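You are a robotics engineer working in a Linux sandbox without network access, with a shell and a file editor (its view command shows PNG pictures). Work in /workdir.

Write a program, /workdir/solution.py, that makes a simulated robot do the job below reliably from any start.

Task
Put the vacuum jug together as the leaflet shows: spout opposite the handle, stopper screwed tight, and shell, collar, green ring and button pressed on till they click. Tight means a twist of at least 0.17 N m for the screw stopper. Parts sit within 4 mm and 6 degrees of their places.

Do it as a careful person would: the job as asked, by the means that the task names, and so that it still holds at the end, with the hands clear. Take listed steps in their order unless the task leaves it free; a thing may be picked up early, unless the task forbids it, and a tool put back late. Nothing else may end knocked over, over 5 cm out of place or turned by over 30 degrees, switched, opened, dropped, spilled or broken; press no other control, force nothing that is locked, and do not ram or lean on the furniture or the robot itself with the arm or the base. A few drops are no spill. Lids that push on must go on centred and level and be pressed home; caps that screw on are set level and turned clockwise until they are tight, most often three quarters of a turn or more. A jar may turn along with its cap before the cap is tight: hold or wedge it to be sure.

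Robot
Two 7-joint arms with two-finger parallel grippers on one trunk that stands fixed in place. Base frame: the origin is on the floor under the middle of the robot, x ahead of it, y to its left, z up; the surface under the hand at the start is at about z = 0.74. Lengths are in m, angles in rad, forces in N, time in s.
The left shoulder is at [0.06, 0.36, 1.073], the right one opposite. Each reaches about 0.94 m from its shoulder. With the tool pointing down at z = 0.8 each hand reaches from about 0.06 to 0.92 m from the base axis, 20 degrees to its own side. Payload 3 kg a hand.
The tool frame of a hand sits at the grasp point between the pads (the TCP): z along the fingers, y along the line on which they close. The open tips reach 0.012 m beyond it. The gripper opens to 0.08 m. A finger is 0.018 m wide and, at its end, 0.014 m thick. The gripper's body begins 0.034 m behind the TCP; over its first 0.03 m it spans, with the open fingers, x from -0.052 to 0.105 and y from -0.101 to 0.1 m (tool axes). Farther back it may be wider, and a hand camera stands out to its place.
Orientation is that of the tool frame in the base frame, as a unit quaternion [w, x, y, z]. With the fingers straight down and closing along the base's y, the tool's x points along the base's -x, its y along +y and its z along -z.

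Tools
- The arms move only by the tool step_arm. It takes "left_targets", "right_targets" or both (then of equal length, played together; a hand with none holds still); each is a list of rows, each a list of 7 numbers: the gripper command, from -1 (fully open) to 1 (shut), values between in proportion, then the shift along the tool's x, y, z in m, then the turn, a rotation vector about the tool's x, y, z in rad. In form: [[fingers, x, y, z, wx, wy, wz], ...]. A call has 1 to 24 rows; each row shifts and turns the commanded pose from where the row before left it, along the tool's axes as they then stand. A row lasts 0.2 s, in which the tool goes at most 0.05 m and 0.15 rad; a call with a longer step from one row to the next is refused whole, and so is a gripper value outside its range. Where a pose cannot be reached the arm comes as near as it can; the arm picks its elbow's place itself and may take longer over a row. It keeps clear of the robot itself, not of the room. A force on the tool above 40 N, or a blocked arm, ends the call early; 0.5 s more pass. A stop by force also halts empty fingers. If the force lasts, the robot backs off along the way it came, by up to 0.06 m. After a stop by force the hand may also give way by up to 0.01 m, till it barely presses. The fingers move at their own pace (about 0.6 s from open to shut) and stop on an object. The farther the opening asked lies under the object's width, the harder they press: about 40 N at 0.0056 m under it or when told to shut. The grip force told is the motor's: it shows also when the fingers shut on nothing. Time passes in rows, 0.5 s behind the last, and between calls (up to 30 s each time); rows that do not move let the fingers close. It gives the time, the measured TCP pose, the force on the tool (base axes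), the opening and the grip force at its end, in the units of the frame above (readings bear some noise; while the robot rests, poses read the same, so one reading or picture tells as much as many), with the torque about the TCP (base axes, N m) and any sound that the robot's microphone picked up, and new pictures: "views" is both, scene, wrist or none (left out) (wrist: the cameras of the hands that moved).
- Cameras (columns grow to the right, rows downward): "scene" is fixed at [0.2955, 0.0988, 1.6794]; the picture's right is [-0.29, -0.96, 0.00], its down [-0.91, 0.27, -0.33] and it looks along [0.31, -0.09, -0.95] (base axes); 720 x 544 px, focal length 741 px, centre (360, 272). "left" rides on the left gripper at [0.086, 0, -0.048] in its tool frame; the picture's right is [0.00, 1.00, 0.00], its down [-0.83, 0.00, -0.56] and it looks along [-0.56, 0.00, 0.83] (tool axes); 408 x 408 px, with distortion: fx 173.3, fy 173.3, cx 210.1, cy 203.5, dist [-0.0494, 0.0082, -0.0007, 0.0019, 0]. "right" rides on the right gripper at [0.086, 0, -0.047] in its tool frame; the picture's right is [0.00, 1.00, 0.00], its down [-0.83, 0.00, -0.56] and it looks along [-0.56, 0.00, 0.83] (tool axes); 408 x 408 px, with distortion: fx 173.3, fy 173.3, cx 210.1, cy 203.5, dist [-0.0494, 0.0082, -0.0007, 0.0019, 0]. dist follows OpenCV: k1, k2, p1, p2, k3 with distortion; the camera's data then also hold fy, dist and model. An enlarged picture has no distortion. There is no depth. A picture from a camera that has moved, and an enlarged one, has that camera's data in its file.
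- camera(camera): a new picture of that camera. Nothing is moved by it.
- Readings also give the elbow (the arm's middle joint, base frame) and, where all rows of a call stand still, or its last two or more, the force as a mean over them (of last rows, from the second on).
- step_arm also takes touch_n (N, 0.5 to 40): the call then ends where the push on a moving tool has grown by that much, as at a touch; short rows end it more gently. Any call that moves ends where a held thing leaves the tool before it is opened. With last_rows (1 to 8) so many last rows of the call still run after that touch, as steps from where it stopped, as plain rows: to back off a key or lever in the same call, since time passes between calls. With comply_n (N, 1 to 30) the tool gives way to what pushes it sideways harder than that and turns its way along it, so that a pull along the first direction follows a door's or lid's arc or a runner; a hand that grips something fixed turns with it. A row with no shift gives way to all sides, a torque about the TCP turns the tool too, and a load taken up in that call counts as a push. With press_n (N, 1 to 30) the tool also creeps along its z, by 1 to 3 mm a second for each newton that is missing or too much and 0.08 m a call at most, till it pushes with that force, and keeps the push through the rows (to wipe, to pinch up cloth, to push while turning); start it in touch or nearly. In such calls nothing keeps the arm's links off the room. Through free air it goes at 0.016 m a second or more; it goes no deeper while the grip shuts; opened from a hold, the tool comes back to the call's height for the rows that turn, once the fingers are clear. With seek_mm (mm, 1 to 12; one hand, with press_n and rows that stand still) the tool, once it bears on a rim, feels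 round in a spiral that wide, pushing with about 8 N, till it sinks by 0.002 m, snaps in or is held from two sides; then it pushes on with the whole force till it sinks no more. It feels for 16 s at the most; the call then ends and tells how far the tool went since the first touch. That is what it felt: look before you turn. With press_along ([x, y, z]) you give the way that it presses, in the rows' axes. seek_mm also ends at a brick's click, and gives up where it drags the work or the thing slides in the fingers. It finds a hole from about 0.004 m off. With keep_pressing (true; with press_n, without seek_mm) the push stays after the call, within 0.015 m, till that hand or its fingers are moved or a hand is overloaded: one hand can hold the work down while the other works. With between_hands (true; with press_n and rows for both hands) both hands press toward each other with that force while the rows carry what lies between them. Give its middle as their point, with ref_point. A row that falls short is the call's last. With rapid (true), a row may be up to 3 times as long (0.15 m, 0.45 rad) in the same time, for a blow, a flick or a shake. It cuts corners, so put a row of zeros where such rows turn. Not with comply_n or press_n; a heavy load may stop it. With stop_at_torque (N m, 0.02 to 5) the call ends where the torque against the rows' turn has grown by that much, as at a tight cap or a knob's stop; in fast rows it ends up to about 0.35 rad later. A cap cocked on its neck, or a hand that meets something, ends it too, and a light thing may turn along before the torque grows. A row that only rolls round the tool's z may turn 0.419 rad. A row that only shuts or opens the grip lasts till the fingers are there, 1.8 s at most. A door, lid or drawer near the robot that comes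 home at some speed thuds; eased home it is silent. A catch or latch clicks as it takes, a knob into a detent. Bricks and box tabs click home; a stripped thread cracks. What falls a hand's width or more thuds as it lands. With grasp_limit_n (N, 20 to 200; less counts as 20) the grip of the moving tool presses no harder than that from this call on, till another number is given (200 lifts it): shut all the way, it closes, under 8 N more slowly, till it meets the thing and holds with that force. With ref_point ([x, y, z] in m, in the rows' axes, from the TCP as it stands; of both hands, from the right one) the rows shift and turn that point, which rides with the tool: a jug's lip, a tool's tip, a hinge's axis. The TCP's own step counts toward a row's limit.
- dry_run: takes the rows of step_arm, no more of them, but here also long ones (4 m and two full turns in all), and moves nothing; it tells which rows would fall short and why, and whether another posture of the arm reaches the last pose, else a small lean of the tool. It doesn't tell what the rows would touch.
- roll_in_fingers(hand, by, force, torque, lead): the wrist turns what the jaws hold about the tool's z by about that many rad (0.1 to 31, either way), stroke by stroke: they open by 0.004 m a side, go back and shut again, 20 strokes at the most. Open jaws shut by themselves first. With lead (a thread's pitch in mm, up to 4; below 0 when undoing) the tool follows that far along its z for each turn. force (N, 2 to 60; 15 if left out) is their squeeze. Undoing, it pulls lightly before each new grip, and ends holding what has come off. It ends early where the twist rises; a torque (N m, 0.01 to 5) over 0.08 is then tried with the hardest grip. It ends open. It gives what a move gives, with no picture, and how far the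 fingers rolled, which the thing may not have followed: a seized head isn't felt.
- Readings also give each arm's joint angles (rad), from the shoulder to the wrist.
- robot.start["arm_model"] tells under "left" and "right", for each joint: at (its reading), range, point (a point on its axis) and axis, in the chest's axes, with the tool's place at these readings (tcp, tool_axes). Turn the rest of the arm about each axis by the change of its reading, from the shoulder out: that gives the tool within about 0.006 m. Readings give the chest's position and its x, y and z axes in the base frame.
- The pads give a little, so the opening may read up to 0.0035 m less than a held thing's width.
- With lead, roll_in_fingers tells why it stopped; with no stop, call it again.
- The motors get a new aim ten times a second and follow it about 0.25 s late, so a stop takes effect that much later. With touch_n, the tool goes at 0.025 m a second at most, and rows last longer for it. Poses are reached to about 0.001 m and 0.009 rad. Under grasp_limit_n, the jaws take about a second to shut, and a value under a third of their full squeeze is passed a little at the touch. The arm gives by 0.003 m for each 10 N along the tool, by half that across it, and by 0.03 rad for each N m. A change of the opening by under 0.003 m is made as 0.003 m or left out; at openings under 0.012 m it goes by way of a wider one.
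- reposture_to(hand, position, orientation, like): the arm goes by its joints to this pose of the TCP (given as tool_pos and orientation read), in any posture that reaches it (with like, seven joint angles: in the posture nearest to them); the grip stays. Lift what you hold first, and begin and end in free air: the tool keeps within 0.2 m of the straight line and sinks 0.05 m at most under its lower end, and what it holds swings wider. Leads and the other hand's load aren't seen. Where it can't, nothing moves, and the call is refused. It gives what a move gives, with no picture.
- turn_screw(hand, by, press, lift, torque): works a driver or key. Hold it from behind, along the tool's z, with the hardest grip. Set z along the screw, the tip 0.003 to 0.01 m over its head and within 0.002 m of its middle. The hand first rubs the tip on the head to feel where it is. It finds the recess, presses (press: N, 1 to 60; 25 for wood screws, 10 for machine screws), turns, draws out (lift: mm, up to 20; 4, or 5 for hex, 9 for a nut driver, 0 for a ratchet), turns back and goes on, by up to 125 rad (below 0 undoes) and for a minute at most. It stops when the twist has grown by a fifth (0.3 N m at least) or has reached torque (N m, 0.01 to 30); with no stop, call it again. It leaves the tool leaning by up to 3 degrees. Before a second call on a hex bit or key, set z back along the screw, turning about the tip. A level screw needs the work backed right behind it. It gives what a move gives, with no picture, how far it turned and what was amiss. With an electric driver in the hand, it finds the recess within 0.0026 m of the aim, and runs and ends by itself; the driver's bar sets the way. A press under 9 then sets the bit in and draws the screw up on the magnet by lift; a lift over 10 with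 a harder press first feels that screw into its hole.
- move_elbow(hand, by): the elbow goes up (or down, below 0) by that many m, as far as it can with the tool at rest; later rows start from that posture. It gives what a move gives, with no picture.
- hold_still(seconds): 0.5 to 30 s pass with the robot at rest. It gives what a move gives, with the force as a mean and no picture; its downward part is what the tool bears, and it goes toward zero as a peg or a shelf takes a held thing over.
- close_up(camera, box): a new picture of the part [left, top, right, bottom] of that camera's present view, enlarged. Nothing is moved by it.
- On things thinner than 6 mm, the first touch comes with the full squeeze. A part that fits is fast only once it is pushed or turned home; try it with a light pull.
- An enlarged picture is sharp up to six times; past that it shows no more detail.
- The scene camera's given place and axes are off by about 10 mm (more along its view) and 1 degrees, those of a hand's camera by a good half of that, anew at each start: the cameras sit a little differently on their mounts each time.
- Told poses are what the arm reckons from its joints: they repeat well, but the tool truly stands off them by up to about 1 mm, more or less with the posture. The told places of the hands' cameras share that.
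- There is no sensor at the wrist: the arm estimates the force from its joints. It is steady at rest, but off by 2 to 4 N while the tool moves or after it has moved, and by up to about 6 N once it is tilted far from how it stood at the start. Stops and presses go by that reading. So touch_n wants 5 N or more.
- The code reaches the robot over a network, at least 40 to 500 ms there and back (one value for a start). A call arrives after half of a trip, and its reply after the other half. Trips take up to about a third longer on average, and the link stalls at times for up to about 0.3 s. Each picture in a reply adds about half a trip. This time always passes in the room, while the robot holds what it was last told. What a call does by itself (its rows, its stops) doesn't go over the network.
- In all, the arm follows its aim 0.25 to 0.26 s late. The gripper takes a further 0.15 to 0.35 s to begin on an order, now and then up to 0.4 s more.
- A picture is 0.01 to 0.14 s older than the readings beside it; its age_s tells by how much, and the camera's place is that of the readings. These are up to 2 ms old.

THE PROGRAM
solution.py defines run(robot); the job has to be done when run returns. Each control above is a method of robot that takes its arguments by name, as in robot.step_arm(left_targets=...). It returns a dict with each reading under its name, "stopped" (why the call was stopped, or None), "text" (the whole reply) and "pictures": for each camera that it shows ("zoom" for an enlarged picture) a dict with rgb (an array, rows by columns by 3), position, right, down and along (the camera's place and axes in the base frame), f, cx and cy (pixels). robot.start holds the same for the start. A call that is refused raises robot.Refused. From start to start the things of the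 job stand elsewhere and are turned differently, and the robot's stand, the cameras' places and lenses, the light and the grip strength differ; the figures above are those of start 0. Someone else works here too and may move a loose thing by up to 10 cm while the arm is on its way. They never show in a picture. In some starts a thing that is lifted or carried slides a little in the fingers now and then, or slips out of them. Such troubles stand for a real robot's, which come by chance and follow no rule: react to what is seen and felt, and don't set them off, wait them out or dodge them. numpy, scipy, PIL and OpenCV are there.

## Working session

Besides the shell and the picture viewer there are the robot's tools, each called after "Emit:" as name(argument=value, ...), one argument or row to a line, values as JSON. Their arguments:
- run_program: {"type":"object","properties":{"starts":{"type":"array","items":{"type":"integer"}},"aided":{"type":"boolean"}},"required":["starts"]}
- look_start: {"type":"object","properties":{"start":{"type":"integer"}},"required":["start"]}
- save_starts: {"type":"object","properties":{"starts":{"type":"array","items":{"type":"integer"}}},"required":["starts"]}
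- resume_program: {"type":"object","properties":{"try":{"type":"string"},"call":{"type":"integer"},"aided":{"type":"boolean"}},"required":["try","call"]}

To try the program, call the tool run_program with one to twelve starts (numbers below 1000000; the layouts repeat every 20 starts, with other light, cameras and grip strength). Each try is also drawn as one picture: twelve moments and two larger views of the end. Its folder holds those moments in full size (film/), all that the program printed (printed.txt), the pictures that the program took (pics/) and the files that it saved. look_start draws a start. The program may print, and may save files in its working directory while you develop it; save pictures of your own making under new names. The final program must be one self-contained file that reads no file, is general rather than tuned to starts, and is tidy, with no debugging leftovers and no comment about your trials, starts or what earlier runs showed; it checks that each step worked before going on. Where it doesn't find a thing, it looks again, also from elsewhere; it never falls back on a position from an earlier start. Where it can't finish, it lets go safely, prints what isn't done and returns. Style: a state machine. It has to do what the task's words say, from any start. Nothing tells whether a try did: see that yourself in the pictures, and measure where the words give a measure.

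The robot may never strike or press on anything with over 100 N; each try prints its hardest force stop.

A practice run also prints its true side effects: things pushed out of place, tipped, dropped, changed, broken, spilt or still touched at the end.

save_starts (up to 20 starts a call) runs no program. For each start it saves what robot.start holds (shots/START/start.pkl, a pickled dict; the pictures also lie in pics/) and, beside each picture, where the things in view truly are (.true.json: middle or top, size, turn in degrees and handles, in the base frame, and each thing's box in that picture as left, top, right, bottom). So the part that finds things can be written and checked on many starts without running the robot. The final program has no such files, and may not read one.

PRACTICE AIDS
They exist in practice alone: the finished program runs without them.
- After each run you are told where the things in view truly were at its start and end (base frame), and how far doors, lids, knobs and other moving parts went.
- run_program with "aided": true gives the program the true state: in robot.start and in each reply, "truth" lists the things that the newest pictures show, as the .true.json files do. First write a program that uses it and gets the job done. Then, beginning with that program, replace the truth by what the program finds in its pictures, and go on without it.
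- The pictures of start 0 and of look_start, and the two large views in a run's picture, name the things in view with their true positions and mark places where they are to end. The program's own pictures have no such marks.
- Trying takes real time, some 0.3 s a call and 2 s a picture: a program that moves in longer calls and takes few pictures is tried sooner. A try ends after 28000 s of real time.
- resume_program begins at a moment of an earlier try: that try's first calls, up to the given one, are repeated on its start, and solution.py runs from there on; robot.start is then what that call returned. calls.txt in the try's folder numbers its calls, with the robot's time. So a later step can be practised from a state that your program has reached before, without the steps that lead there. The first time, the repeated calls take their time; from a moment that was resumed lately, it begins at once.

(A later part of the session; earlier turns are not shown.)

Emit:
run_program(
  starts=[137,126,139],
  aided=true,
)

```text
start 137: the program ran to its end; ended at 1561 s after 603 calls; force stops 0; side effects: none; picture: runs/067_start137/film.png
truly, at the start (base frame, m): jug foot middle [0.667, 0.153, 0.757], turned -67.0 degrees; liner cushion middle [0.552, 0.068, 0.748], turned -24.0 degrees; mirrored flask liner middle [0.673, 0.306, 0.822], turned -51.0 degrees; neck seal middle [0.657, -0.129, 0.747], turned -110.0 degrees; tea leaf basket middle [0.45, -0.174, 0.781], turned -83.0 degrees; steel jug shell middle [0.495, 0.261, 0.781], turned 170.0 degrees; spout collar middle [0.558, -0.064, 0.763], turned 61.0 degrees; screw stopper middle [0.409, 0.003, 0.762], turned 4.0 degrees; marker ring middle [0.558, -0.242, 0.745], turned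 44.0 degrees; pouring button middle [0.378, 0.134, 0.751], turned -122.0 degrees; oval serving board middle [0.668, -0.41, 0.832], turned -90.0 degrees; oval serving board middle [0.726, -0.41, 0.832], turned -90.0 degrees; oval serving board middle [0.784, -0.41, 0.832], turned -90.0 degrees; board holder middle [0.754, -0.41, 0.777], turned -90.0 degrees; oval serving board middle [0.842, -0.41, 0.832], turned -90.0 degrees; jug leaflet middle [0.888, 0.031, 0.873], turned -100.0 degrees
truly, at the end (base frame, m): jug foot middle [0.667, 0.153, 0.757], turned -67.0 degrees; liner cushion middle [0.667, 0.153, 0.753], turned 76.0 degrees; mirrored flask liner middle [0.424, -0.346, 0.822], turned -133.0 degrees; neck seal middle [0.657, -0.129, 0.747], turned -110.0 degrees; tea leaf basket middle [0.45, -0.174, 0.781], turned -83.0 degrees; steel jug shell middle [0.495, 0.261, 0.781], turned 170.0 degrees; spout collar middle [0.552, -0.06, 0.763], turned 40.0 degrees; screw stopper middle [0.403, -0.009, 0.762], turned 4.0 degrees; marker ring middle [0.542, -0.247, 0.745], turned 45.0 degrees; pouring button middle [0.378, 0.134, 0.751], turned -122.0 degrees
tipped liner 78 1.25 0.12 [ 0.38 -0.18  0.86] {'centre': [0.38, -0.228, 0.783], 'yaw': 180.0, 'tilt': 90}
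dumped 98 liner 1.5710000000898394
truth liner ([0.424, -0.346, 0.822], -133.0, 0)
failed ['stopper', 1.45, 0.1] TypeError('cannot unpack non-iterable NoneType object')
failed ['collar', 1.45, 0.1] TypeError('cannot unpack non-iterable NoneType object')
failed ['cushion', 1.5, 0.1] TypeError('cannot unpack non-iterable NoneType object')
failed ['ring', 1.5, 0.1] TypeError('cannot unpack non-iterable NoneType object')
choose: there is no room to get at the liner
choose: there is no room to get at the liner
choose: there is no room to get at the liner
choose: there is no room to get at the liner
choose: there is no room to get at the liner
choose: there is no room to get at the liner
choose: there is no room to get at the liner
choose: there is no room to get at the liner
choose: there is no room to get at the liner
choose: there is no room to get at the liner
choose: there is no room to get at the liner
choose: there is no room to get at the liner
choose: there is no room to get at the liner
choose: there is no room to get at the liner
choose: there is no room to get at the liner
Not done: the liner is not fitted.
Not done: the shell is not fitted.
Not done: the seal is not fitted.
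Not done: the collar is not fitted.
Not done: the basket is not fitted.
Not done: the stopper is not fitted.
Not done: the ring is not fitted.
Not done: the button is not fitted.

start 126: the program ran to its end; ended at 1491 s after 813 calls; force stops 0; side effects: none; picture: runs/067_start126/film.png
truly, at the start (base frame, m): jug foot middle [0.61, 0.05, 0.757], turned -64.0 degrees; liner cushion middle [0.751, -0.043, 0.748], turned -40.0 degrees; mirrored flask liner middle [0.652, 0.24, 0.822], turned 75.0 degrees; neck seal middle [0.429, 0.039, 0.747], turned -102.0 degrees; tea leaf basket middle [0.598, -0.243, 0.781], turned -118.0 degrees; steel jug shell middle [0.486, 0.23, 0.781], turned 161.0 degrees; spout collar middle [0.422, -0.082, 0.763], turned -68.0 degrees; screw stopper middle [0.516, -0.223, 0.762], turned -95.0 degrees; marker ring middle [0.716, -0.126, 0.745], turned 154.0 degrees; pouring button middle [0.626, -0.182, 0.751], turned -119.0 degrees; oval serving board middle [0.718, -0.46, 0.832], turned -90.0 degrees; oval serving board middle [0.776, -0.46, 0.832], turned -90.0 degrees; oval serving board middle [0.834, -0.46, 0.832], turned -90.0 degrees; board holder middle [0.804, -0.46, 0.777], turned -90.0 degrees; jug leaflet middle [0.909, -0.035, 0.873], turned -91.0 degrees; oval serving board middle [0.892, -0.46, 0.832], turned -90.0 degrees
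truly, at the end (base frame, m): jug foot middle [0.828, 0.312, 0.792], turned -147.0 degrees; steel jug shell middle [0.802, 0.393, 0.781], turned -147.0 degrees; spout collar middle [0.726, 0.456, 0.797], turned -147.0 degrees; screw stopper middle [0.536, -0.234, 0.762], turned -86.0 degrees; marker ring middle [0.722, -0.107, 0.745], turned 114.0 degrees; pouring button middle [0.626, -0.182, 0.751], turned -119.0 degrees
tipped liner 90 1.25 0.12 [ 0.5  -0.1   0.86] {'centre': [0.439, -0.141, 0.782], 'yaw': -14.0, 'tilt': 91}
dumped 112 liner 1.5710000000491382
no move liner
failed ['stopper', 1.45, 0.1] StopIteration()
failed ['collar', 1.45, 0.1] TypeError('cannot unpack non-iterable NoneType object')
failed ['cushion', 1.5, 0.1] TypeError('cannot unpack non-iterable NoneType object')
failed ['ring', 1.5, 0.1] TypeError('cannot unpack non-iterable NoneType object')
inspect: the basket is not to be seen in the jug
locate: the jug is not to be seen
locate: the jug is not to be seen
locate: the jug is not to be seen
locate: the jug is not to be seen
locate: the jug is not to be seen
locate: the jug is not to be seen
locate: the jug is not to be seen
locate: the jug is not to be seen
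locate: the jug is not to be seen
locate: the jug is not to be seen
locate: the jug is not to be seen
locate: the jug is not to be seen
locate: the jug is not to be seen
locate: the jug is not to be seen
Not done: the basket is not fitted.
Not done: the stopper is not fitted.
Not done: the ring is not fitted.
Not done: the button is not fitted.

start 139: the program ran to its end; ended at 1118 s after 663 calls; force stops 0; side effects: none; picture: runs/067_start139/film.png
truly, at the start (base frame, m): jug foot middle [0.325, 0.012, 0.757], turned 157.0 degrees; liner cushion middle [0.462, -0.075, 0.748], turned -171.0 degrees; mirrored flask liner middle [0.466, 0.038, 0.822], turned 16.0 degrees; neck seal middle [0.595, -0.008, 0.747], turned -109.0 degrees; tea leaf basket middle [0.498, -0.255, 0.781], turned 157.0 degrees; steel jug shell middle [0.39, 0.21, 0.781], turned 171.0 degrees; spout collar middle [0.383, -0.203, 0.763], turned -103.0 degrees; screw stopper middle [0.494, -0.163, 0.762], turned 72.0 degrees; marker ring middle [0.359, -0.11, 0.745], turned 95.0 degrees; pouring button middle [0.416, -0.289, 0.751], turned -30.0 degrees; oval serving board middle [0.568, -0.51, 0.832], turned -90.0 degrees; oval serving board middle [0.626, -0.51, 0.832], turned -90.0 degrees; oval serving board middle [0.684, -0.51, 0.832], turned -90.0 degrees; board holder middle [0.654, -0.51, 0.777], turned -90.0 degrees; oval serving board middle [0.742, -0.51, 0.832], turned -90.0 degrees; jug leaflet middle [0.751, -0.017, 0.873], turned -93.0 degrees
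truly, at the end (base frame, m): jug foot middle [0.324, 0.014, 0.757], turned 115.0 degrees; liner cushion middle [0.324, 0.014, 0.753], turned -154.0 degrees; mirrored flask liner middle [0.324, 0.015, 0.843], turned -69.0 degrees; neck seal middle [0.325, 0.016, 0.926], turned -71.0 degrees; tea leaf basket middle [0.325, 0.015, 0.924], turned -165.0 degrees; steel jug shell middle [0.326, 0.039, 0.84], turned -96.0 degrees; spout collar middle [0.323, 0.004, 0.934], turned -95.0 degrees; screw stopper middle [0.324, 0.014, 0.96], turned 150.0 degrees; marker ring middle [0.324, 0.014, 0.98], turned -64.0 degrees; pouring button middle [0.324, 0.014, 0.984], turned 11.0 degrees; oval serving board middle [0.568, -0.51, 0.832], turned -90.0 degrees; oval serving board middle [0.626, -0.51, 0.832], turned -90.0 degrees; oval serving board middle [0.684, -0.51, 0.832], turned -90.0 degrees
tipped liner 88 1.25 0.12 [0.54 0.14 0.86] {'centre': [0.54, 0.09, 0.783], 'yaw': 0.0, 'tilt': 90}
dumped 112 liner 1.5709999999410666
truth liner ([0.547, 0.113, 0.822], 13.0, 0)
failed ['stopper', 1.45, 0.1] TypeError('cannot unpack non-iterable NoneType object')
failed ['collar', 1.45, 0.1] TypeError('cannot unpack non-iterable NoneType object')
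failed ['cushion', 1.5, 0.1] TypeError('cannot unpack non-iterable NoneType object')
failed ['ring', 1.5, 0.1] TypeError('cannot unpack non-iterable NoneType object')
The jug is put together.
```

```bash
cd /workdir; n=$(grep -n "not to be seen in the jug" runs/067_start126/log.txt | head -1 | cut -d: -f1); sed -n "$((n-62)),$((n+4))p" runs/067_start126/log.txt | cut -c1-220
```

```text
   yaw shell -53.0 d7.0 q 0.80 v112
choose c373 t733
approach c373 t733 seal left fits gap 30 lean 0.00
   measure seal [1.3 1.3 0.4] z0.4 tilt 0.000 q 0.93 0.93 0.89 0.92 0.90 v114
   descend 35.7 short -0.5 F2.3
   hold [-0.  -0.9 -1.3] [-46.3 -28.6   0. ] w11.7 q 0.70 v115
carry c384 t751
aim c385 t751 seal left fits gap 30 lean 0.06
   measure liner [ 1.2  1.4 -0.2] z20.8 tilt 0.000 q 0.87 0.87 0.77 0.86 0.73 v117
insert c389 t758
   hold [-0.  -0.1  1.1] [31.7  1.2  0. ] w11.4 q 0.80 v118
   hold [-0. -0. -0.] [ 2.4 -0.   0. ] w11.4 q 0.76 v119
   hold [-0.  0.  0.] [-1.6  0.5  0. ] w11.4 q 0.79 v120
   lined [-0.3  0.1 -0.2] [-2.4 -3.5]
   descend 9.9 short 1.1 F5.8
release c397 t768
inspect c399 t772
   measure seal [-0.   0.1 -2.1] z179.9 tilt 0.004 q 0.86 0.86 0.59 0.83 0.61 v122
   yaw shell -51.3 d1.7 q 0.30 0.76 v125
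choose c407 t779
approach c407 t779 collar left fits gap 30 lean 0.00
   measure collar [-0.2  0.3 -0.7] z-0.7 tilt 0.000 q 0.70 0.70 0.72 0.70 0.76 v127
   yaw collar -60.6 d0.6 q 0.98 v128
   descend 34.5 short 0.2 F1.0
   hold [-0.  -1.  -0.2] [-0.1  4.5  1.6] w59.4 q 0.73 0.92 v129
carry c419 t796
aim c420 t796 collar left fits gap 30 lean 0.01
   measure seal [ 0.2 -0.5 -0. ] z179.0 tilt 0.000 q 0.77 0.81 0.72 0.81 0.74 v131
insert c425 t804
   hold [-0. -0. -0.] [ 0.7 -1.   0.4] w59.4 q 0.72 0.89 v132
   hold [-0. -0. -0.] [-0.1 -0.4  0.2] w59.4 q 0.73 0.93 v133
   hold [-0.  0. -0.] [-0.1  0.1  0.1] w59.4 q 0.71 0.92 v134
   lined [-0.1  0.   0.1] [-1.9  0.2]
      # 432 touch z207.8 F3.0 w59.4
   descend 28.0 short 2.5 F5.2
press c433 t817
      # 441 ['heard: snap'] z206.3 F20.4 w59.4
   push 9 dz -1.3 1 F13.1
inspect c444 t830
   measure collar [-0.6 -0.3 -3.6] z169.4 tilt 0.002 q 0.77 0.77 0.73 0.77 0.70 v136
   yaw shell -52.2 d-0.9 q 0.93 0.94 v139
   yaw collar -51.7 d-0.4 q 0.85 v140
choose c453 t837
approach c453 t837 basket right fits gap 18 lean 0.00
   measure basket [0.9 0.6 0.5] z0.5 tilt 0.000 q 0.95 0.95 0.87 0.95 0.93 v142
   descend 35.2 short -0.1 F1.8
   hold [-0.  -0.  -0.5] [-1.1 -6.3 -0. ] w6.8 q 0.92 v143
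carry c465 t859
aim c466 t859 basket right fits gap 30 lean 0.01
   measure collar [ 2.2  1.4 -0.8] z169.2 tilt 0.000 q 0.75 0.75 0.63 0.75 0.76 v145
insert c470 t866
   hold [-0.   0.1  0. ] [-3.1  1.7  0. ] w6.8 q 0.89 v146
   hold [-0.  0. -0.] [-0.  -0.5  0. ] w6.8 q 0.90 v147
   lined [-0.1 -0.2 -0.1] [-1.8 -0.1]
      # 476 touch z251.6 F1.6 w6.8
      # 477 touch z251.5 F1.3 w6.8
   descend 75.4 short 21.0 F1.3
      # 478 ['the right tool went since the first touch: [-0.0013, -0.0012, -0.0232]', 'stopped in row 2 (right hand): it sank and bears again, or is held from two sides'] z228.4 F1.8 w6.8
   descend -2.1 short -2.1 F1.8
release c478 t889
inspect c480 t896
   measure basket None q 0.11 0.09 0.07 v148
!! inspect: the basket is not to be seen in the jug
recover c482 t898
survey c484 t906
locate c505 t940
!! locate: the jug is not to be seen
```

View /workdir/runs/067_start126/film.png

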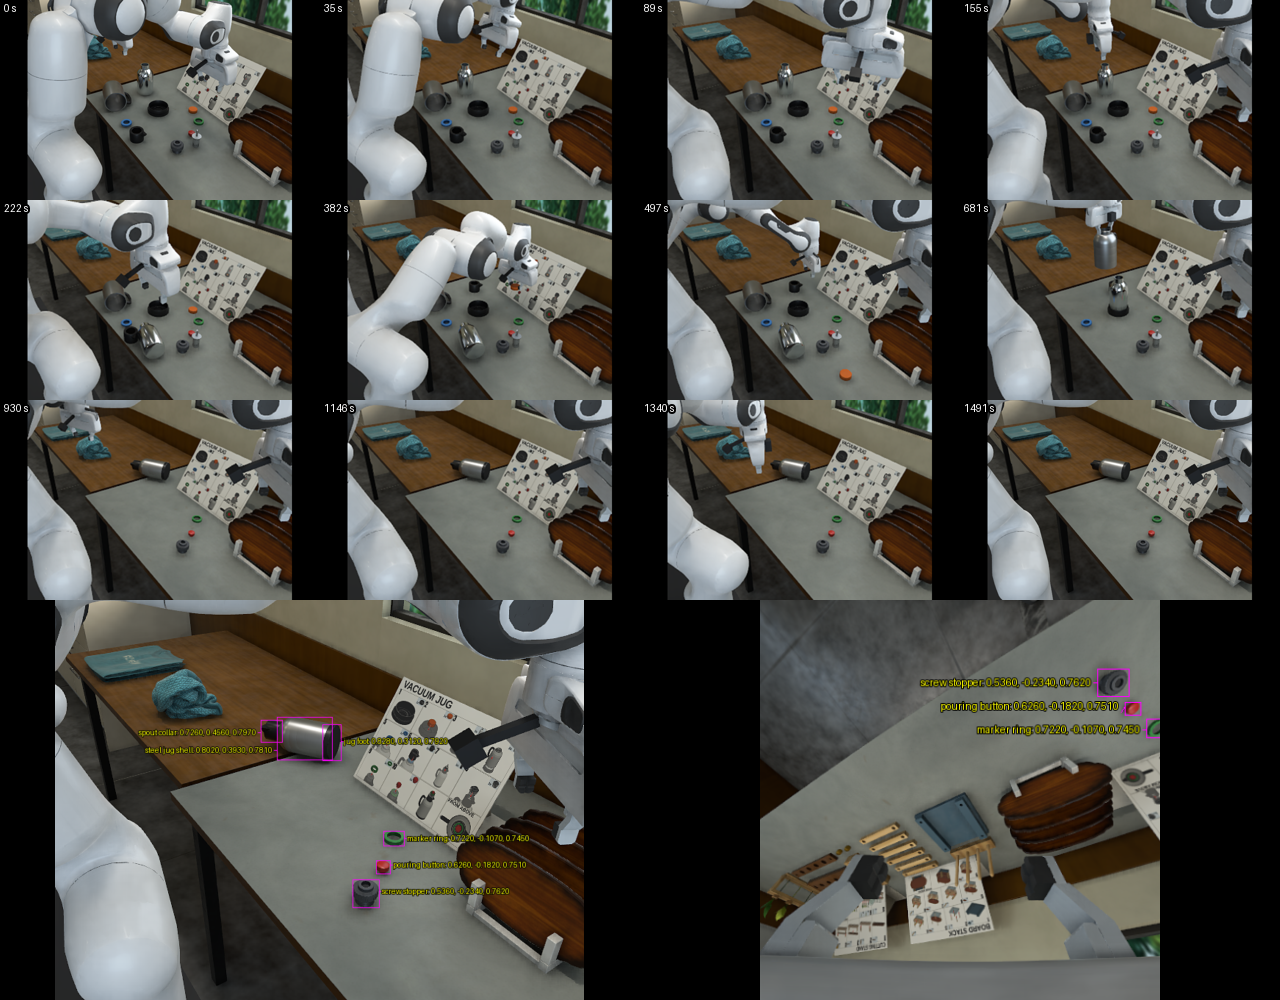

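```bash
cd /workdir && ls && ls runs | tail -20 && wc -l src/*.py
```

```text
dev
log.txt
pics
runs
shots
solution.py
src
src_old
start0
v
051_start117
051_start118
052_start118
053_start118
054_start118
055_start118
056_start118
057_start118
058_start118
059_start118
060_start118
061_start118
062_start118
063_start118
064_start118
065_start118
066_start118
067_start126
067_start137
067_start139
  125 src/a_base.py
  173 src/b_shapes.py
  242 src/c_view.py
  216 src/d_arm.py
  102 src/e_room.py
  184 src/f_find.py
  268 src/g_plan.py
  699 src/h_job.py
 2009 total
```

```bash
cd /workdir && cat src/h_job.py
```

```text
# ---------------------------------------------------------------- the job

SURVEY_STATIONS = [(0.36, 0.28, -0.05), (0.59, 0.28, 0.3), (0.59, 0.05, 0.3), (0.36, 0.05, -0.05)]
CALIBRATION_STATIONS = [(1.6, 0.086, 0.21), (1.2, 0.22, 0.21), (0.2, 0.0, 0.21), (0.2, 0.086, 0.42), (0.0, 0.2, 0.36),
                        (0.0, 0.28, 0.21), (-1.2, 0.22, 0.21), (-2.9, 0.086, 0.21), (-2.9, 0.0, 0.33)]
EXAMINATION_STATIONS = [(0.0, 0.0), (0.6, 0.09), (-0.9, 0.09), (1.5, 0.09), (-1.8, 0.05), (0.3, 0.16)]
MEETING = np.array([0.5, 0.0, 1.15])
SHELL_BORE_Z = 0.151
FAINT, PLAIN, CLEAR, CERTAIN = 0.22, 0.35, 0.45, 0.75
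LIGHT_PRESS = 7
SEAL_NIP = 0.035
MOST_TROUBLES, MOST_TIME = 14, 1450


class Job:
    """The state machine. A state is a method that returns the next state.

    survey -> calibrate -> locate -> (examine) -> choose -> approach -> drag -> survey
                                                                     -> pick -> (hand_over) -> carry
    carry -> set_aside -> choose
          -> aim -> (sleeve) -> insert -> press, release or screw and release -> inspect -> choose
    Trouble in any state leads to recover, and the last state is finish.

    unchecked names a part that has been let go in the jug and not yet been seen there.
    upset names the parts that may have tipped over, each with the places where it was sought in vain.
    """

    def __init__(self, robot):
        self.robot = robot
        self.arms = [Arm(robot, "left"), Arm(robot, "right")]
        self.world = World(self.arms)
        self.views = []
        self.move = None
        self.unchecked = None
        self.upset = {}
        self.jug_lost = False
        self.troubles = 0
        self.setbacks = 0
        self.latched_before = 0
        self.twists = []
        self.doubts = []

    def run(self):
        state = self.survey
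        while state:
            try:
                state = state()
            except (Trouble, self.robot.Refused) as trouble:
                print(f"{state.__name__}: {trouble}")
                self.troubles += 1
                state = self.recover if state != self.finish else None
        if self.latched < sum(STEPS[name].pusher is not None for name in self.world.fitted[1:]):
            self.doubts.append("a joint was not heard to click, or has come open")
        for name in self.world.to_do:
            print(f"Not done: the {name} is not fitted.")
        for reason in self.doubts:
            print(f"Not sure: {reason}.")
        if not self.world.to_do and not self.doubts:
            print("The jug is put together.")

    @property
    def latched(self):
        """How many joints have clicked and not come open again, by what was heard."""
        return sum(arm.heard["snap"] - arm.heard["pop"] for arm in self.arms)

    @property
    def doubtful(self):
        """The upset parts that are too small for the survey to tell how they lie."""
        return [name for name in self.upset if name in TIPPED and name not in JUG_BODIES]

    @property
    def spent(self):
        return self.troubles > MOST_TROUBLES or self.arm.time > MOST_TIME

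    # ------------------------------------------------------------ moving and measuring

    def travel(self, goal, arm=None):
        """Goes up, across and down to the goal, and comes down only with the elbow where the plans have it."""
        arm, obstacles = arm or self.arm, self.world.obstacles()
        way = route(arm, goal, obstacles)
        if apart(arm.pose.p, goal.p) < 0.11 and np.linalg.norm(goal.R - arm.pose.R) < 0.5:
            return arm.move(*way, goal)
        arm.move(*way)
        if not arm.raise_elbow():
            free_air = Pose(arm.shoulder + 0.45 * heading(bearing(goal.p - arm.shoulder)), goal.R).at_height(1.23)
            arm.move(*route(arm, free_air, obstacles), free_air)
            arm.unwind()
            way = route(arm, goal, obstacles)
            arm.move(*way)
            arm.raise_elbow()
        if way[-1].p[2] > goal.p[2] + MM:
            arm.move(goal)

    def rehearse(self, tool):
        """Whether the arm can come down to this pose; if not, the pose is barred from later plans."""
        arm = self.arm
        if arm.can_follow([*route(arm, tool.raised(0.1), self.world.obstacles()), tool.raised(0.1), tool]):
            return True
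        arm.barred.append(tool)
        if len(arm.barred) > 20:
            raise Trouble(f"the {arm.side} arm does not reach as it was planned")
        return False

    def park(self, arm):
        goal = tool_down([0.45, 0.6 * arm.sign, 1.2], 0.5 * arm.sign)
        if apart(arm.pose.p, goal.p) > 0.03:
            self.arm = arm
            self.travel(goal)

    def other(self, arm):
        return self.arms[arm is self.arms[0]]

    def use(self, arm):
        self.park(self.other(arm))
        self.arm = arm

    def overhead(self, point, tool):
        """Where the camera looks straight down on a point, with the hand turned as the tool is."""
        for back in (0.0, CAMERA_OFFSET / 2, CAMERA_OFFSET):
            found = vantage(self.arm, point, facing(tool), self.world.obstacles(), back, 0.1)
            if found:
                return found
        return tool.raised(0.15)

    def measure(self, shape, guess, tools, reach, freedom):
        """Looks at a shape from each of the tool poses. Gives its pose, or None if it is not there."""
        self.views = []
        for tool in tools:
            self.travel(tool)
            self.views.append(self.arm.hide_part(self.arm.look_at(shape, guess, max(reach))))
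            pose = home_in(self.views, shape, guess, reach)
            pose, _ = fit(self.views, shape, pose, freedom, Pose(pose.place(shape.middle)))
            for view in self.views:
                starts = pose, home_in([view], shape, pose, [2 * MM, 2 * MM, 0])
                if all(fit([view], shape, start, doubt(0.3 * MM, 0.3 * MM))[1] < PLAIN for start in starts):
                    return None
        return pose

    def measure_yaw(self, name, pose):
        """Looks at the handle or the spout, if need be from high above. Gives the pose turned to match."""
        arm, shape, yaw = self.arm, POINTERS[name], facing(self.arm.pose)
        found = [turned_to_fit([arm.look_at(shape, pose, 0.015)], shape, pose, 0.3)]
        for (back, height), swing in itertools.product([(0.025, 0.22), (0.045, 0.15)], (0.0, 0.8, -0.8, 1.8, -1.8)):
            if found[-1][1] >= CLEAR or len(found) > 4:
                break
            tool = vantage(arm, top(name, pose), yaw + swing, self.world.obstacles(), back, height)
            if tool:
                self.travel(tool)
                turned, _ = turned_to_fit([arm.look_at(CLOSE[name], pose, 0.07)], shape, pose, np.pi)
                found.append(turned_to_fit([arm.look_at(shape, turned, 0.015)], shape, turned, 0.1))
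        turned, quality = max(found, key=lambda match: match[1])
        if quality < PLAIN:
            raise Trouble(f"it is not to be seen how the {name} is turned")
        return turned

    def measure_hold(self):
        """Looks how the part sits in the fingers, since it may have slid. Tells whether that could be seen.

        The seal is out of shape while it is nipped across its middle; only the grip's force tells of it then.
        """
        arm = self.arm
        if arm.part == "seal" and arm.width > SEAL_NIP:
            return True
        if slanted(arm.hold) and SHAPES[arm.part].height > 0.05:
            return self.measure_swing()
        shape = CLOSE[arm.part]
        view = arm.look_at(SHAPES["collar"] if arm.part == "collar" else shape, arm.part_pose, 4 * MM)
        sideways = arm.part != "cushion"
        tilt = sideways and shape.height < 0.1
        pose = home_in([view], shape, arm.part_pose, [0, 2 * MM * sideways, 5 * MM], arm.pose.R)
        pose, quality = fit([view], shape, pose, [0, MM * sideways, MM, 0.01 * tilt, 0.02 * tilt, 0],
                            Pose(pose.place(shape.middle), arm.pose.R))
        if quality < CLEAR and tilt:
            other = self.swung(view, shape, 0.0)
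            pose, quality = other if other[1] >= min(CERTAIN, max(quality, FAINT) + 0.35) else (pose, quality)
        if quality < FAINT and sideways:
            return False
        if arm.part == "collar":
            turned, quality = turned_to_fit([view], SHAPES["collar"], pose, 0.1)
            pose = turned if quality >= CLEAR else pose
        arm.hold = arm.pose.inverse() @ pose
        return arm.part != "shell" or self.measure_skirt()

    def measure_skirt(self):
        """Finds from its lower end how the upright shell hangs."""
        arm = self.arm
        view = arm.look_at(SKIRT, arm.part_pose, 8 * MM)
        pose = arm.part_pose
        neck = Pose(top("shell", pose))
        skirt, _ = fit([view], SKIRT, home_in([view], SKIRT, pose, [8 * MM, 8 * MM, 0]), doubt(MM, 0))
        pose = neck @ Pose(R=turn_between(pose.axis, neck.p - skirt.p)) @ neck.inverse() @ pose
        pose, quality = fit([view], SKIRT, pose, doubt(0, 0, 0.005), neck)
        if quality >= PLAIN:
            arm.hold, self.views = arm.pose.inverse() @ pose, [view]
        return quality >= PLAIN

    def measure_swing(self):
        """Finds how far a tall part, held at a slant, has swung toward plumb between the pads."""
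        arm, shape = self.arm, SHAPES[self.arm.part]
        axis, up = arm.hold.axis, arm.pose.R[2]
        plumb = wrap(np.arctan2(up[0], up[2]) - np.arctan2(axis[0], axis[2]))
        pose, quality = self.swung(arm.look_at(shape, arm.part_pose, 0.3 * shape.height), shape, plumb)
        if quality >= PLAIN:
            arm.hold = arm.pose.inverse() @ pose
        return quality >= PLAIN

    def swung(self, view, shape, likely):
        """Fits the held part to the view, supposing that it has slid and swung between the pads."""
        arm, hinge = self.arm, Pose([0, 0, PAD])
        poses = [arm.pose @ hinge @ Pose(R=turn([0, swing, 0])) @ hinge.inverse() @ arm.hold
                 for swing in np.arange(min(likely, 0) - 0.15, max(likely, 0) + 0.16, 0.03)]
        pose, _ = best_match([view], shape, poses, grid(MM, [4 * MM, 2 * MM, 9 * MM]) @ arm.pose.R.T, MM, 8)
        return fit([view], shape, pose, [2 * MM, MM, 2 * MM, 0.03, 0.03, 0.02], arm.pose)

    def check_hold(self):
        if not self.measure_hold():
            raise Trouble(f"the {self.arm.part} does not sit right in the fingers")

    def line_up(self, goal):
        """Brings the held part to the goal, coming at it anew until the arm lands true."""
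        arm = self.arm
        pilot = SHELL_BORE_Z * UP * (arm.part == "shell")
        for attempt in range(8):
            tool = goal @ arm.hold.inverse()
            aside = Pose(tool.p + 3 * MM * unit(np.cross(tool.p - arm.shoulder, UP)) + 4 * MM * UP, tool.R)
            arm.move(aside, tool.raised(4 * MM), tool, step=0.02)
            self.check_hold()
            pose, slack = arm.part_pose, 1 + 0.2 * attempt
            lean = np.linalg.norm(pose.axis - goal.axis) * SHAPES[arm.part].height
            if apart(pose.place(pilot), goal.place(pilot)) < 0.3 * MM * slack and lean < MM * slack:
                return

    def push_home(self, most):
        """Pushes down by small steps until it clicks or the force has grown by most; then eases off."""
        arm, idle = self.arm, self.arm.push
        for _ in range(14):
            if self.latched > self.latched_before or arm.push - idle > most:
                break
            arm.play([arm.row(1.3 * MM * arm.press_way)])
        arm.play([arm.row(-arm.GIVE * max(arm.push - idle - 3, 0) * arm.press_way)])

    def take(self, arm, name, pose, width, side=0.0):
        """Closes the fingers on a part, whose middle then lies so far to the side."""
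        before, nip = arm.spread, SEAL_NIP * (name == "seal" and width > SEAL_NIP)
        arm.grip(nip, grasp_limit_n=STEPS[name].squeeze)
        if not (arm.gripping and -0.008 < arm.opening - (nip or width) < 0.002):
            arm.grip(before)
            raise Trouble(f"the fingers have missed the {name}")
        arm.part, arm.width, arm.hold = name, width, arm.pose.inverse() @ pose
        arm.hold.p[1] += side - arm.hold.place(CLOSE[name].middle)[1]

    def let_go(self):
        arm = self.arm
        arm.part = None
        arm.grip(arm.width + (0.007 if arm.pose.tilt > 3 else 0.018))
        arm.move(arm.pose @ Pose([0, 0, -0.045]), step=0.02)

    # ------------------------------------------------------------ states: finding things

    def survey(self):
        """Takes pictures of the whole table, from other angles each time."""
        yaw = (0.0, 0.4, -0.4)[self.troubles % 3]
        self.views = []
        for arm in sorted(self.arms, key=lambda arm: arm is not self.arm):
            self.use(arm)
            arm.set_fingers(arm.WIDEST)
            for x, y, pitch in SURVEY_STATIONS:
                self.travel(tool_down([x, y * arm.sign - 0.01, 1.1], yaw, pitch))
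                self.views.append(arm.look_around())
        return self.locate if all(arm.camera.calibrated for arm in self.arms) else self.calibrate

    def calibrate(self):
        """Looks at the foot from many sides to learn how each camera sits on its hand."""
        self.world.fixtures = find_leaflet(self.views).place(LEAFLET.cloud)
        foot, shape = find_part(self.views, "foot", self.world.fixtures, step=8 * MM), SHAPES["foot"]
        if foot is None:
            raise Trouble("the foot is not to be seen")
        for arm in sorted(self.arms, key=lambda arm: arm is not self.arm):
            if arm.camera.calibrated:
                continue
            self.use(arm)
            views, mounts = [], []
            for roll, back, height in CALIBRATION_STATIONS:
                yaw = bearing(foot.p - arm.shoulder) + arm.sign * roll
                tool = vantage(arm, foot.place(shape.height * UP), yaw, self.world.fixtures, back, height)
                if tool:
                    self.travel(tool)
                    views.append(arm.look_at(shape, foot, 0.02))
                    mounts.append(arm.pose.inverse() @ views[-1].told)
            foot, agreeing = calibrate(arm.camera, views, foot) if views else (foot, 0)
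            if agreeing < max(3, 0.7 * len(views)):
                arm.camera.fix = Pose()
                raise Trouble("the views of the foot do not agree")
            arm.camera.mount = Pose(np.mean([mount.p for mount in mounts], 0),
                                    Rotation.from_matrix([mount.R for mount in mounts]).mean().as_matrix())
            arm.camera.calibrated = True
        self.world.place_jug(foot.p)
        return self.locate

    def find_jug(self, taken):
        """Looks in the views for the jug round its last place."""
        world = self.world
        outermost = [name for name in JUG_BODIES if name in world.fitted][-1]
        for name in [self.unchecked] * (self.unchecked in JUG_BODIES) + [outermost]:
            area = world.parts["foot"].p[:2] + [[-0.15], [0.15]]
< truncated lines 308-412 >
...                     [0.008, 0.008, 0], doubt(2 * MM, 0, 0, 0.03))
        else:
            summit = max(pose.p, top(name, pose), key=lambda point: point[2])
            seen = self.measure(CLOSE[name], pose, [self.overhead(summit, tool), tool.raised(0.045)],
                                [0.008, 0.008, 0.002], doubt(MM, MM))
        if seen is None:
            raise Trouble(f"the {name} is no longer where it was")
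        if name == "collar" and pose.stance == STANDING:
            seen = self.measure_yaw(name, seen)
        world.parts[name] = seen
        tool = seen.at_height(pose.p[2]) @ hold.inverse()
        if arm.pose.p[2] > tool.p[2] + 0.08:
            self.travel(tool.raised(0.045))
        arm.move(tool.raised(0.035), step=0.02)
        if arm.descend(arm.pose.p[2] - tool.p[2], 0.005) > (8 * MM if kind == DRAG else 3 * MM):
            arm.barred.append(tool)
            raise Trouble(f"something is in the way over the {name}")
        return self.drag if kind == DRAG else self.pick

    def drag(self):
        """Pins the part with the fingertips and slides it. It may lag behind, so it is looked for anew."""
        arm, move = self.arm, self.move
        goal = (move.target @ move.hold.inverse()).at_height(arm.pose.p[2])
        rows = [arm.row()] * 5 + arm.rows(arm.sweep(arm.pose, goal), 0.008)
        arm.play(rows, press_n=LIGHT_PRESS, press_along=(-UP @ arm.pose.R).tolist())
        self.world.parts[move.name] = move.target
        arm.move(arm.pose.raised(0.07), step=0.02)
        return self.survey

    def pick(self):
        arm, name, hold = self.arm, self.move.name, self.move.hold
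        pose = self.world.parts[name]
        self.take(arm, name, pose, grasp_width(name, pose), hold.place(CLOSE[name].middle)[1])
        del self.world.parts[name]
        self.upset.pop(name, None)
        arm.move(arm.pose.raised(0.03 + 0.8 * SHAPES[name].height * (pose.stance == LYING)), step=0.012)
        self.check_hold()
        return self.carry

    def hand_over(self):
        """Turns a part over: the hands meet face to face in free air, and the other one takes it by its top."""
        giver, name = self.arm, self.arm.part
        taker = self.other(giver)
        waiting = {arm: tool_down(MEETING + [0, 0.2 * arm.sign, 0.05], np.pi / 4) for arm in self.arms}
        across = {arm: Pose(MEETING, turn([-arm.sign * np.pi / 2, 0, 0]) @ waiting[arm].R) for arm in self.arms}
        taker.set_fingers(2 * SHAPES[name].radius + 0.018)
        for arm in (giver, taker):
            self.travel(waiting[arm], arm)
        self.check_hold()
        grasp, back = STEPS[name].grasp * UP, Pose([0, 0, -0.07])
        offer = Pose(MEETING, across[giver].R @ turn_between(giver.hold.axis, UP)) @ Pose(-giver.hold.place(grasp))
        try:
            giver.move(offer)
            reach = Pose(giver.part_pose.place(grasp), across[taker].R)
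            taker.move(reach @ back)
            taker.move(reach, step=0.015)
            self.take(taker, name, giver.part_pose, 2 * SHAPES[name].radius)
            self.arm, giver.part = taker, None
        finally:
            empty = self.other(self.arm)
            empty.grip(2 * SHAPES[name].radius + 0.018)
            empty.move(empty.pose @ back, step=0.02)
            empty.move(waiting[empty])
            self.arm.move(waiting[self.arm])
        self.use(taker)
        self.check_hold()
        return self.carry

    def carry(self):
        """Decides, by how the part really sits in the hand, where and how it is to be set down."""
        arm, world, name = self.arm, self.world, self.arm.part
        if arm.hold.axis[2] > 0.5:
            return self.hand_over
        if self.move.kind == FIT:
            first_choices = [(FIT, world.seats(name), 0.0)]
        else:
            first_choices = [(ASIDE, targets, gap) for target in [self.move.target] if target
                             for targets, gap in (([target], SAFE), (any_way_round(target.p), TIGHT))]
        others = ((ASIDE, any_way_round(spot), TIGHT) for spot in world.spots(name))
        for kind, targets, least_gap in itertools.chain(first_choices, others):
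            move = world.placing(kind, name, arm, arm.hold, targets, ROOMY)
            if move.gap > least_gap:
                if not self.rehearse(move.target @ arm.hold.inverse()):
                    return self.carry
                self.move = move
                return self.aim if kind == FIT else self.set_aside
        raise Trouble(f"there is no place for the {name}")

    def set_aside(self):
        arm, name, target = self.arm, self.move.name, self.move.target
        for _ in range(3):
            self.travel(target.raised(0.03) @ arm.hold.inverse())
            if self.measure_hold() and np.linalg.norm(arm.part_pose.axis - target.axis) < 0.03:
                break
        arm.move(target.raised(0.012) @ arm.hold.inverse(), step=0.01)
        arm.descend(gap_under(name, arm.part_pose) + 8 * MM, 1.5 * MM)
        pose = arm.part_pose
        if gap_under(name, pose) > 8 * MM:
            self.world.fixtures = np.vstack([self.world.fixtures, pose.p])
            self.move = self.move._replace(target=None)
            raise Trouble(f"something is in the way under the {name}")
        self.world.parts[name] = upright(pose.p, pose.yaw).at_height(TABLE_Z)
        if slanted(arm.hold):
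            self.upset[name] = []
        self.let_go()
        return self.choose

    # ------------------------------------------------------------ states: fitting a part

    def aim(self):
        """Measures, with the hand that holds the part, where the jug stands."""
        arm, world, name, target = self.arm, self.world, self.move.name, self.move.target
        step = STEPS[name]
        tool, onto = target @ arm.hold.inverse(), world.parts[step.onto]
        tools = [self.overhead(top(step.onto, onto), tool)] + [tool.raised(step.entry + 0.02)] * (name != "shell")
        seen = self.measure(FITTED[step.onto], onto, tools, [0.006, 0.006, 0.002], doubt(MM, MM))
        if seen is None:
            self.jug_lost = True
            raise Trouble("the jug is no longer where it was")
        world.place_jug(seen.p)
        if name == "basket":
            views, seal = self.views[:1], seen.raised(STEPS["seal"].seat - STEPS["collar"].seat)
            bore, quality = fit(views, SEAL_BORE, home_in(views, SEAL_BORE, seal, [2 * MM, 2 * MM, 0]), doubt(MM, 0))
            seen = Pose(0.7 * bore.p + 0.3 * seen.p) if quality >= CLEAR else seen
        self.move = self.move._replace(target=Pose(seen.at_height(target.p[2]).p, target.R))
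        return self.sleeve if name == "shell" else self.insert

    def sleeve(self):
        """Lowers the shell over the liner, and aims its neck at the liner's and its skirt at the foot."""
        arm, target, foot = self.arm, self.move.target, self.world.parts["foot"]
        self.travel(target.raised(0.182) @ arm.hold.inverse())
        self.check_hold()
        arm.move(target.raised(0.175) @ arm.hold.inverse())
        if arm.descend(0.13, 0.005) > 3 * MM:
            raise Trouble("the shell does not go over the liner")
        self.check_hold()
        self.views[0].hide(arm.part_pose.place(SHAPES["shell"].hull))
        shape = SHAPES["foot"]
        seen, quality = fit(self.views, shape, home_in(self.views, shape, foot, [3 * MM, 3 * MM, 0]), doubt(MM, 0))
        if quality >= PLAIN:
            base = seen.at_height(target.p[2]).p
            leaning = turn_between(UP, target.place(SHELL_BORE_Z * UP) - base)
            self.move = self.move._replace(target=Pose(base, leaning @ target.R))
        return self.insert

    def insert(self):
        arm, name, target = self.arm, self.move.name, self.move.target
        step = STEPS[name]
        self.latched_before, self.twists = self.latched, []
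        self.line_up(target.raised(step.entry + 3 * MM))
        for feel in (False, True):
            if feel:
                arm.play([arm.row()] * 2, press_n=8, seek_mm=3)
            arm.descend(arm.pose.p[2] - (target.p[2] + step.grasp + step.rest - 2 * MM), 1.5 * MM)
            if arm.part_pose.p[2] - target.p[2] < step.rest + 3 * MM:
                arm.part, self.unchecked, self.setbacks = None, name, 0
                return self.screw if name == "stopper" else self.release if step.pusher is None else self.press
        raise Trouble(f"the {name} does not go in")

    def press(self):
        """Presses the part on till it clicks: in the grip, and if that slips, with the fingertips."""
        arm, name = self.arm, self.move.name
        self.push_home(28)
        self.let_go()
        if self.latched <= self.latched_before:
            arm.grip(STEPS[name].pusher)
            arm.descend(0.06, 1.5 * MM)
            self.push_home(33)
            arm.move(arm.pose.raised(0.04), step=0.02)
        return self.inspect

    def screw(self):
        """Turns the stopper clockwise till the twist rises.

        The hand presses the jug to the table, so that it turns along only at well over the twist asked for.
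        """
        arm, twists = self.arm, self.twists
        grasp = self.world.seats("stopper")[0].raised(0.037)
        first, last = len(twists), len(twists) + (13 if twists else 45)
        for regrip in range(7):
            if regrip or arm.roll_left(1) < 1 or not arm.gripping:
                self.grip_anew(grasp)
            pressing = dict(press_n=LIGHT_PRESS, press_along=arm.press_way.tolist(), keep_pressing=True)
            arm.play([arm.row()] * 5, **pressing)
            done = False
            while not done and arm.gripping and arm.roll_left(1) > 0.3 and arm.pose.p[2] > grasp.p[2] - 5.5 * MM:
                pressing["press_along"] = arm.press_way.tolist()
                arm.play([arm.row(spin=[0, 0, 0.12])] * 3, **pressing)
                twists.append(arm.twist)
                done = len(twists) >= last or self.twist_rise(1) > 0.55 or (len(twists) >= first + 3 and self.twist_rise(3) > 0.2)
            arm.play([arm.row(-arm.GIVE * LIGHT_PRESS * arm.press_way)])
            if done:
                break
        return self.release

    def twist_rise(self, strokes):
        """By how much the twist of the last strokes lies over that of the free turns."""
        return np.mean(self.twists[-strokes:]) - np.median(self.twists[:-3]) if len(self.twists) > 8 else 0.0

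    def grip_anew(self, grasp):
        """Opens the fingers, winds the wrist back and takes the stopper again."""
        arm = self.arm
        arm.grip(0.066)
        start = tool_down(grasp.p, facing(arm.pose))
        if apart(arm.pose.p, grasp.p) > 0.005:
            self.travel(start.raised(0.04))
        back = max(arm.roll_left(-1), 0)
        arm.move(*(start.turned(-by) for by in np.linspace(0, back, 20)))
        arm.settle(start.turned(-back))
        arm.grip(0, grasp_limit_n=200)
        if abs(arm.opening - STEPS["stopper"].width) > 2.5 * MM:
            raise Trouble("the fingers have missed the stopper")

    def release(self):
        self.let_go()
        return self.inspect

    def inspect(self):
        """Checks from two sides that the part sits level and at its height."""
        world, (_, name, arm, hold, target, _) = self.world, self.move
        self.use(arm)
        seat = world.parts[name] = upright(world.seats(name)[0].p, target.yaw)
        tool = seat.turned(0.4 * self.setbacks) @ hold.inverse()
        tool = tool_down(tool.p, facing(arm.pose if name == "stopper" and not self.setbacks else tool))
        seen = self.measure(FITTED[name], seat.raised(3 * MM), [tool.raised(0.045), self.overhead(top(name, seat), tool)],
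                            [0.004, 0.004, 0.007], doubt(MM, MM, 0.03))
        if seen is None:
            self.jug_lost, self.setbacks = True, self.setbacks + 1
            self.unchecked = name if self.setbacks < 2 else None
            raise Trouble(f"the {name} is not to be seen in the jug")
        unpressed = self.upset.pop(name, None) is not None and STEPS[name].pusher is not None
        home = seen.p[2] - seat.p[2] < 2.5 * MM and seen.tilt < 0.07 and not unpressed
        if not home and name != "stopper":
            world.parts[name], self.unchecked = upright(seen.p, seat.yaw), None
            self.troubles += 1
            return self.choose
        if name in ("shell", "seal", "collar", "stopper"):
            before = world.parts["shell"]
            shell = world.parts["shell"] = self.measure_yaw("shell", Pose(seen.at_height(before.p[2]).p, before.R))
            world.place_jug(seen.p, shell.yaw)
            if name == "collar" and abs(wrap(self.measure_yaw(name, upright(seen.p, seat.yaw)).yaw - shell.yaw)) > 0.1:
                self.doubts.append("the spout does not seem to be opposite the handle")
            if name == "stopper" and not (home and (abs(wrap(shell.yaw - before.yaw)) > 0.25 or self.twist_rise(1) > 0.55)):
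                self.troubles += 1
                return self.finish if self.spent or len(self.twists) > 80 else self.screw
        world.fitted.append(name)
        world.place_jug(world.parts["foot"].p)
        self.unchecked = None
        return self.choose

    # ------------------------------------------------------------ states: trouble and the end

    def recover(self):
        """Gets the hand clear and takes the job up again. A part that keeps giving trouble is set down first."""
        arm = self.arm
        if self.troubles > MOST_TROUBLES + 3:
            return self.finish
        arm.play([arm.row()] * 3)
        if not arm.part:
            arm.grip(min(arm.opening + 0.008, arm.WIDEST))
        if arm.pose.p[2] < 1.0 + 0.1 * (arm.part == "shell"):
            arm.move(arm.pose.raised(0.2 if arm.part == "shell" else 0.1), step=0.02)
        if arm.part:
            self.setbacks += 1
            if self.move.kind == FIT and (self.setbacks > 2 or self.spent):
                self.move = self.move._replace(kind=ASIDE, target=None)
            return self.seek_jug if self.jug_lost and not self.spent else self.carry
        if self.spent:
            return self.finish
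        if self.move and self.move.name in self.world.to_do and not self.unchecked:
            name = self.move.name
            self.upset.setdefault(name, [])
            if name not in self.world.parts and self.move.kind == FIT and apart(arm.pose.p, self.move.target.p) < 0.03:
                self.unchecked, self.setbacks = name, 1
        return self.inspect if self.unchecked and not self.jug_lost else self.survey

    def finish(self):
        """Takes both hands clear. What is still held is lowered till it rests."""
        arm = self.arm
        if arm.part:
            arm.descend(gap_under(arm.part, arm.part_pose) + 3 * MM, 3 * MM)
            self.let_go()
        for arm in sorted(self.arms, key=lambda arm: arm is not self.arm):
            self.park(arm)


def run(robot):
    Job(robot).run()
```

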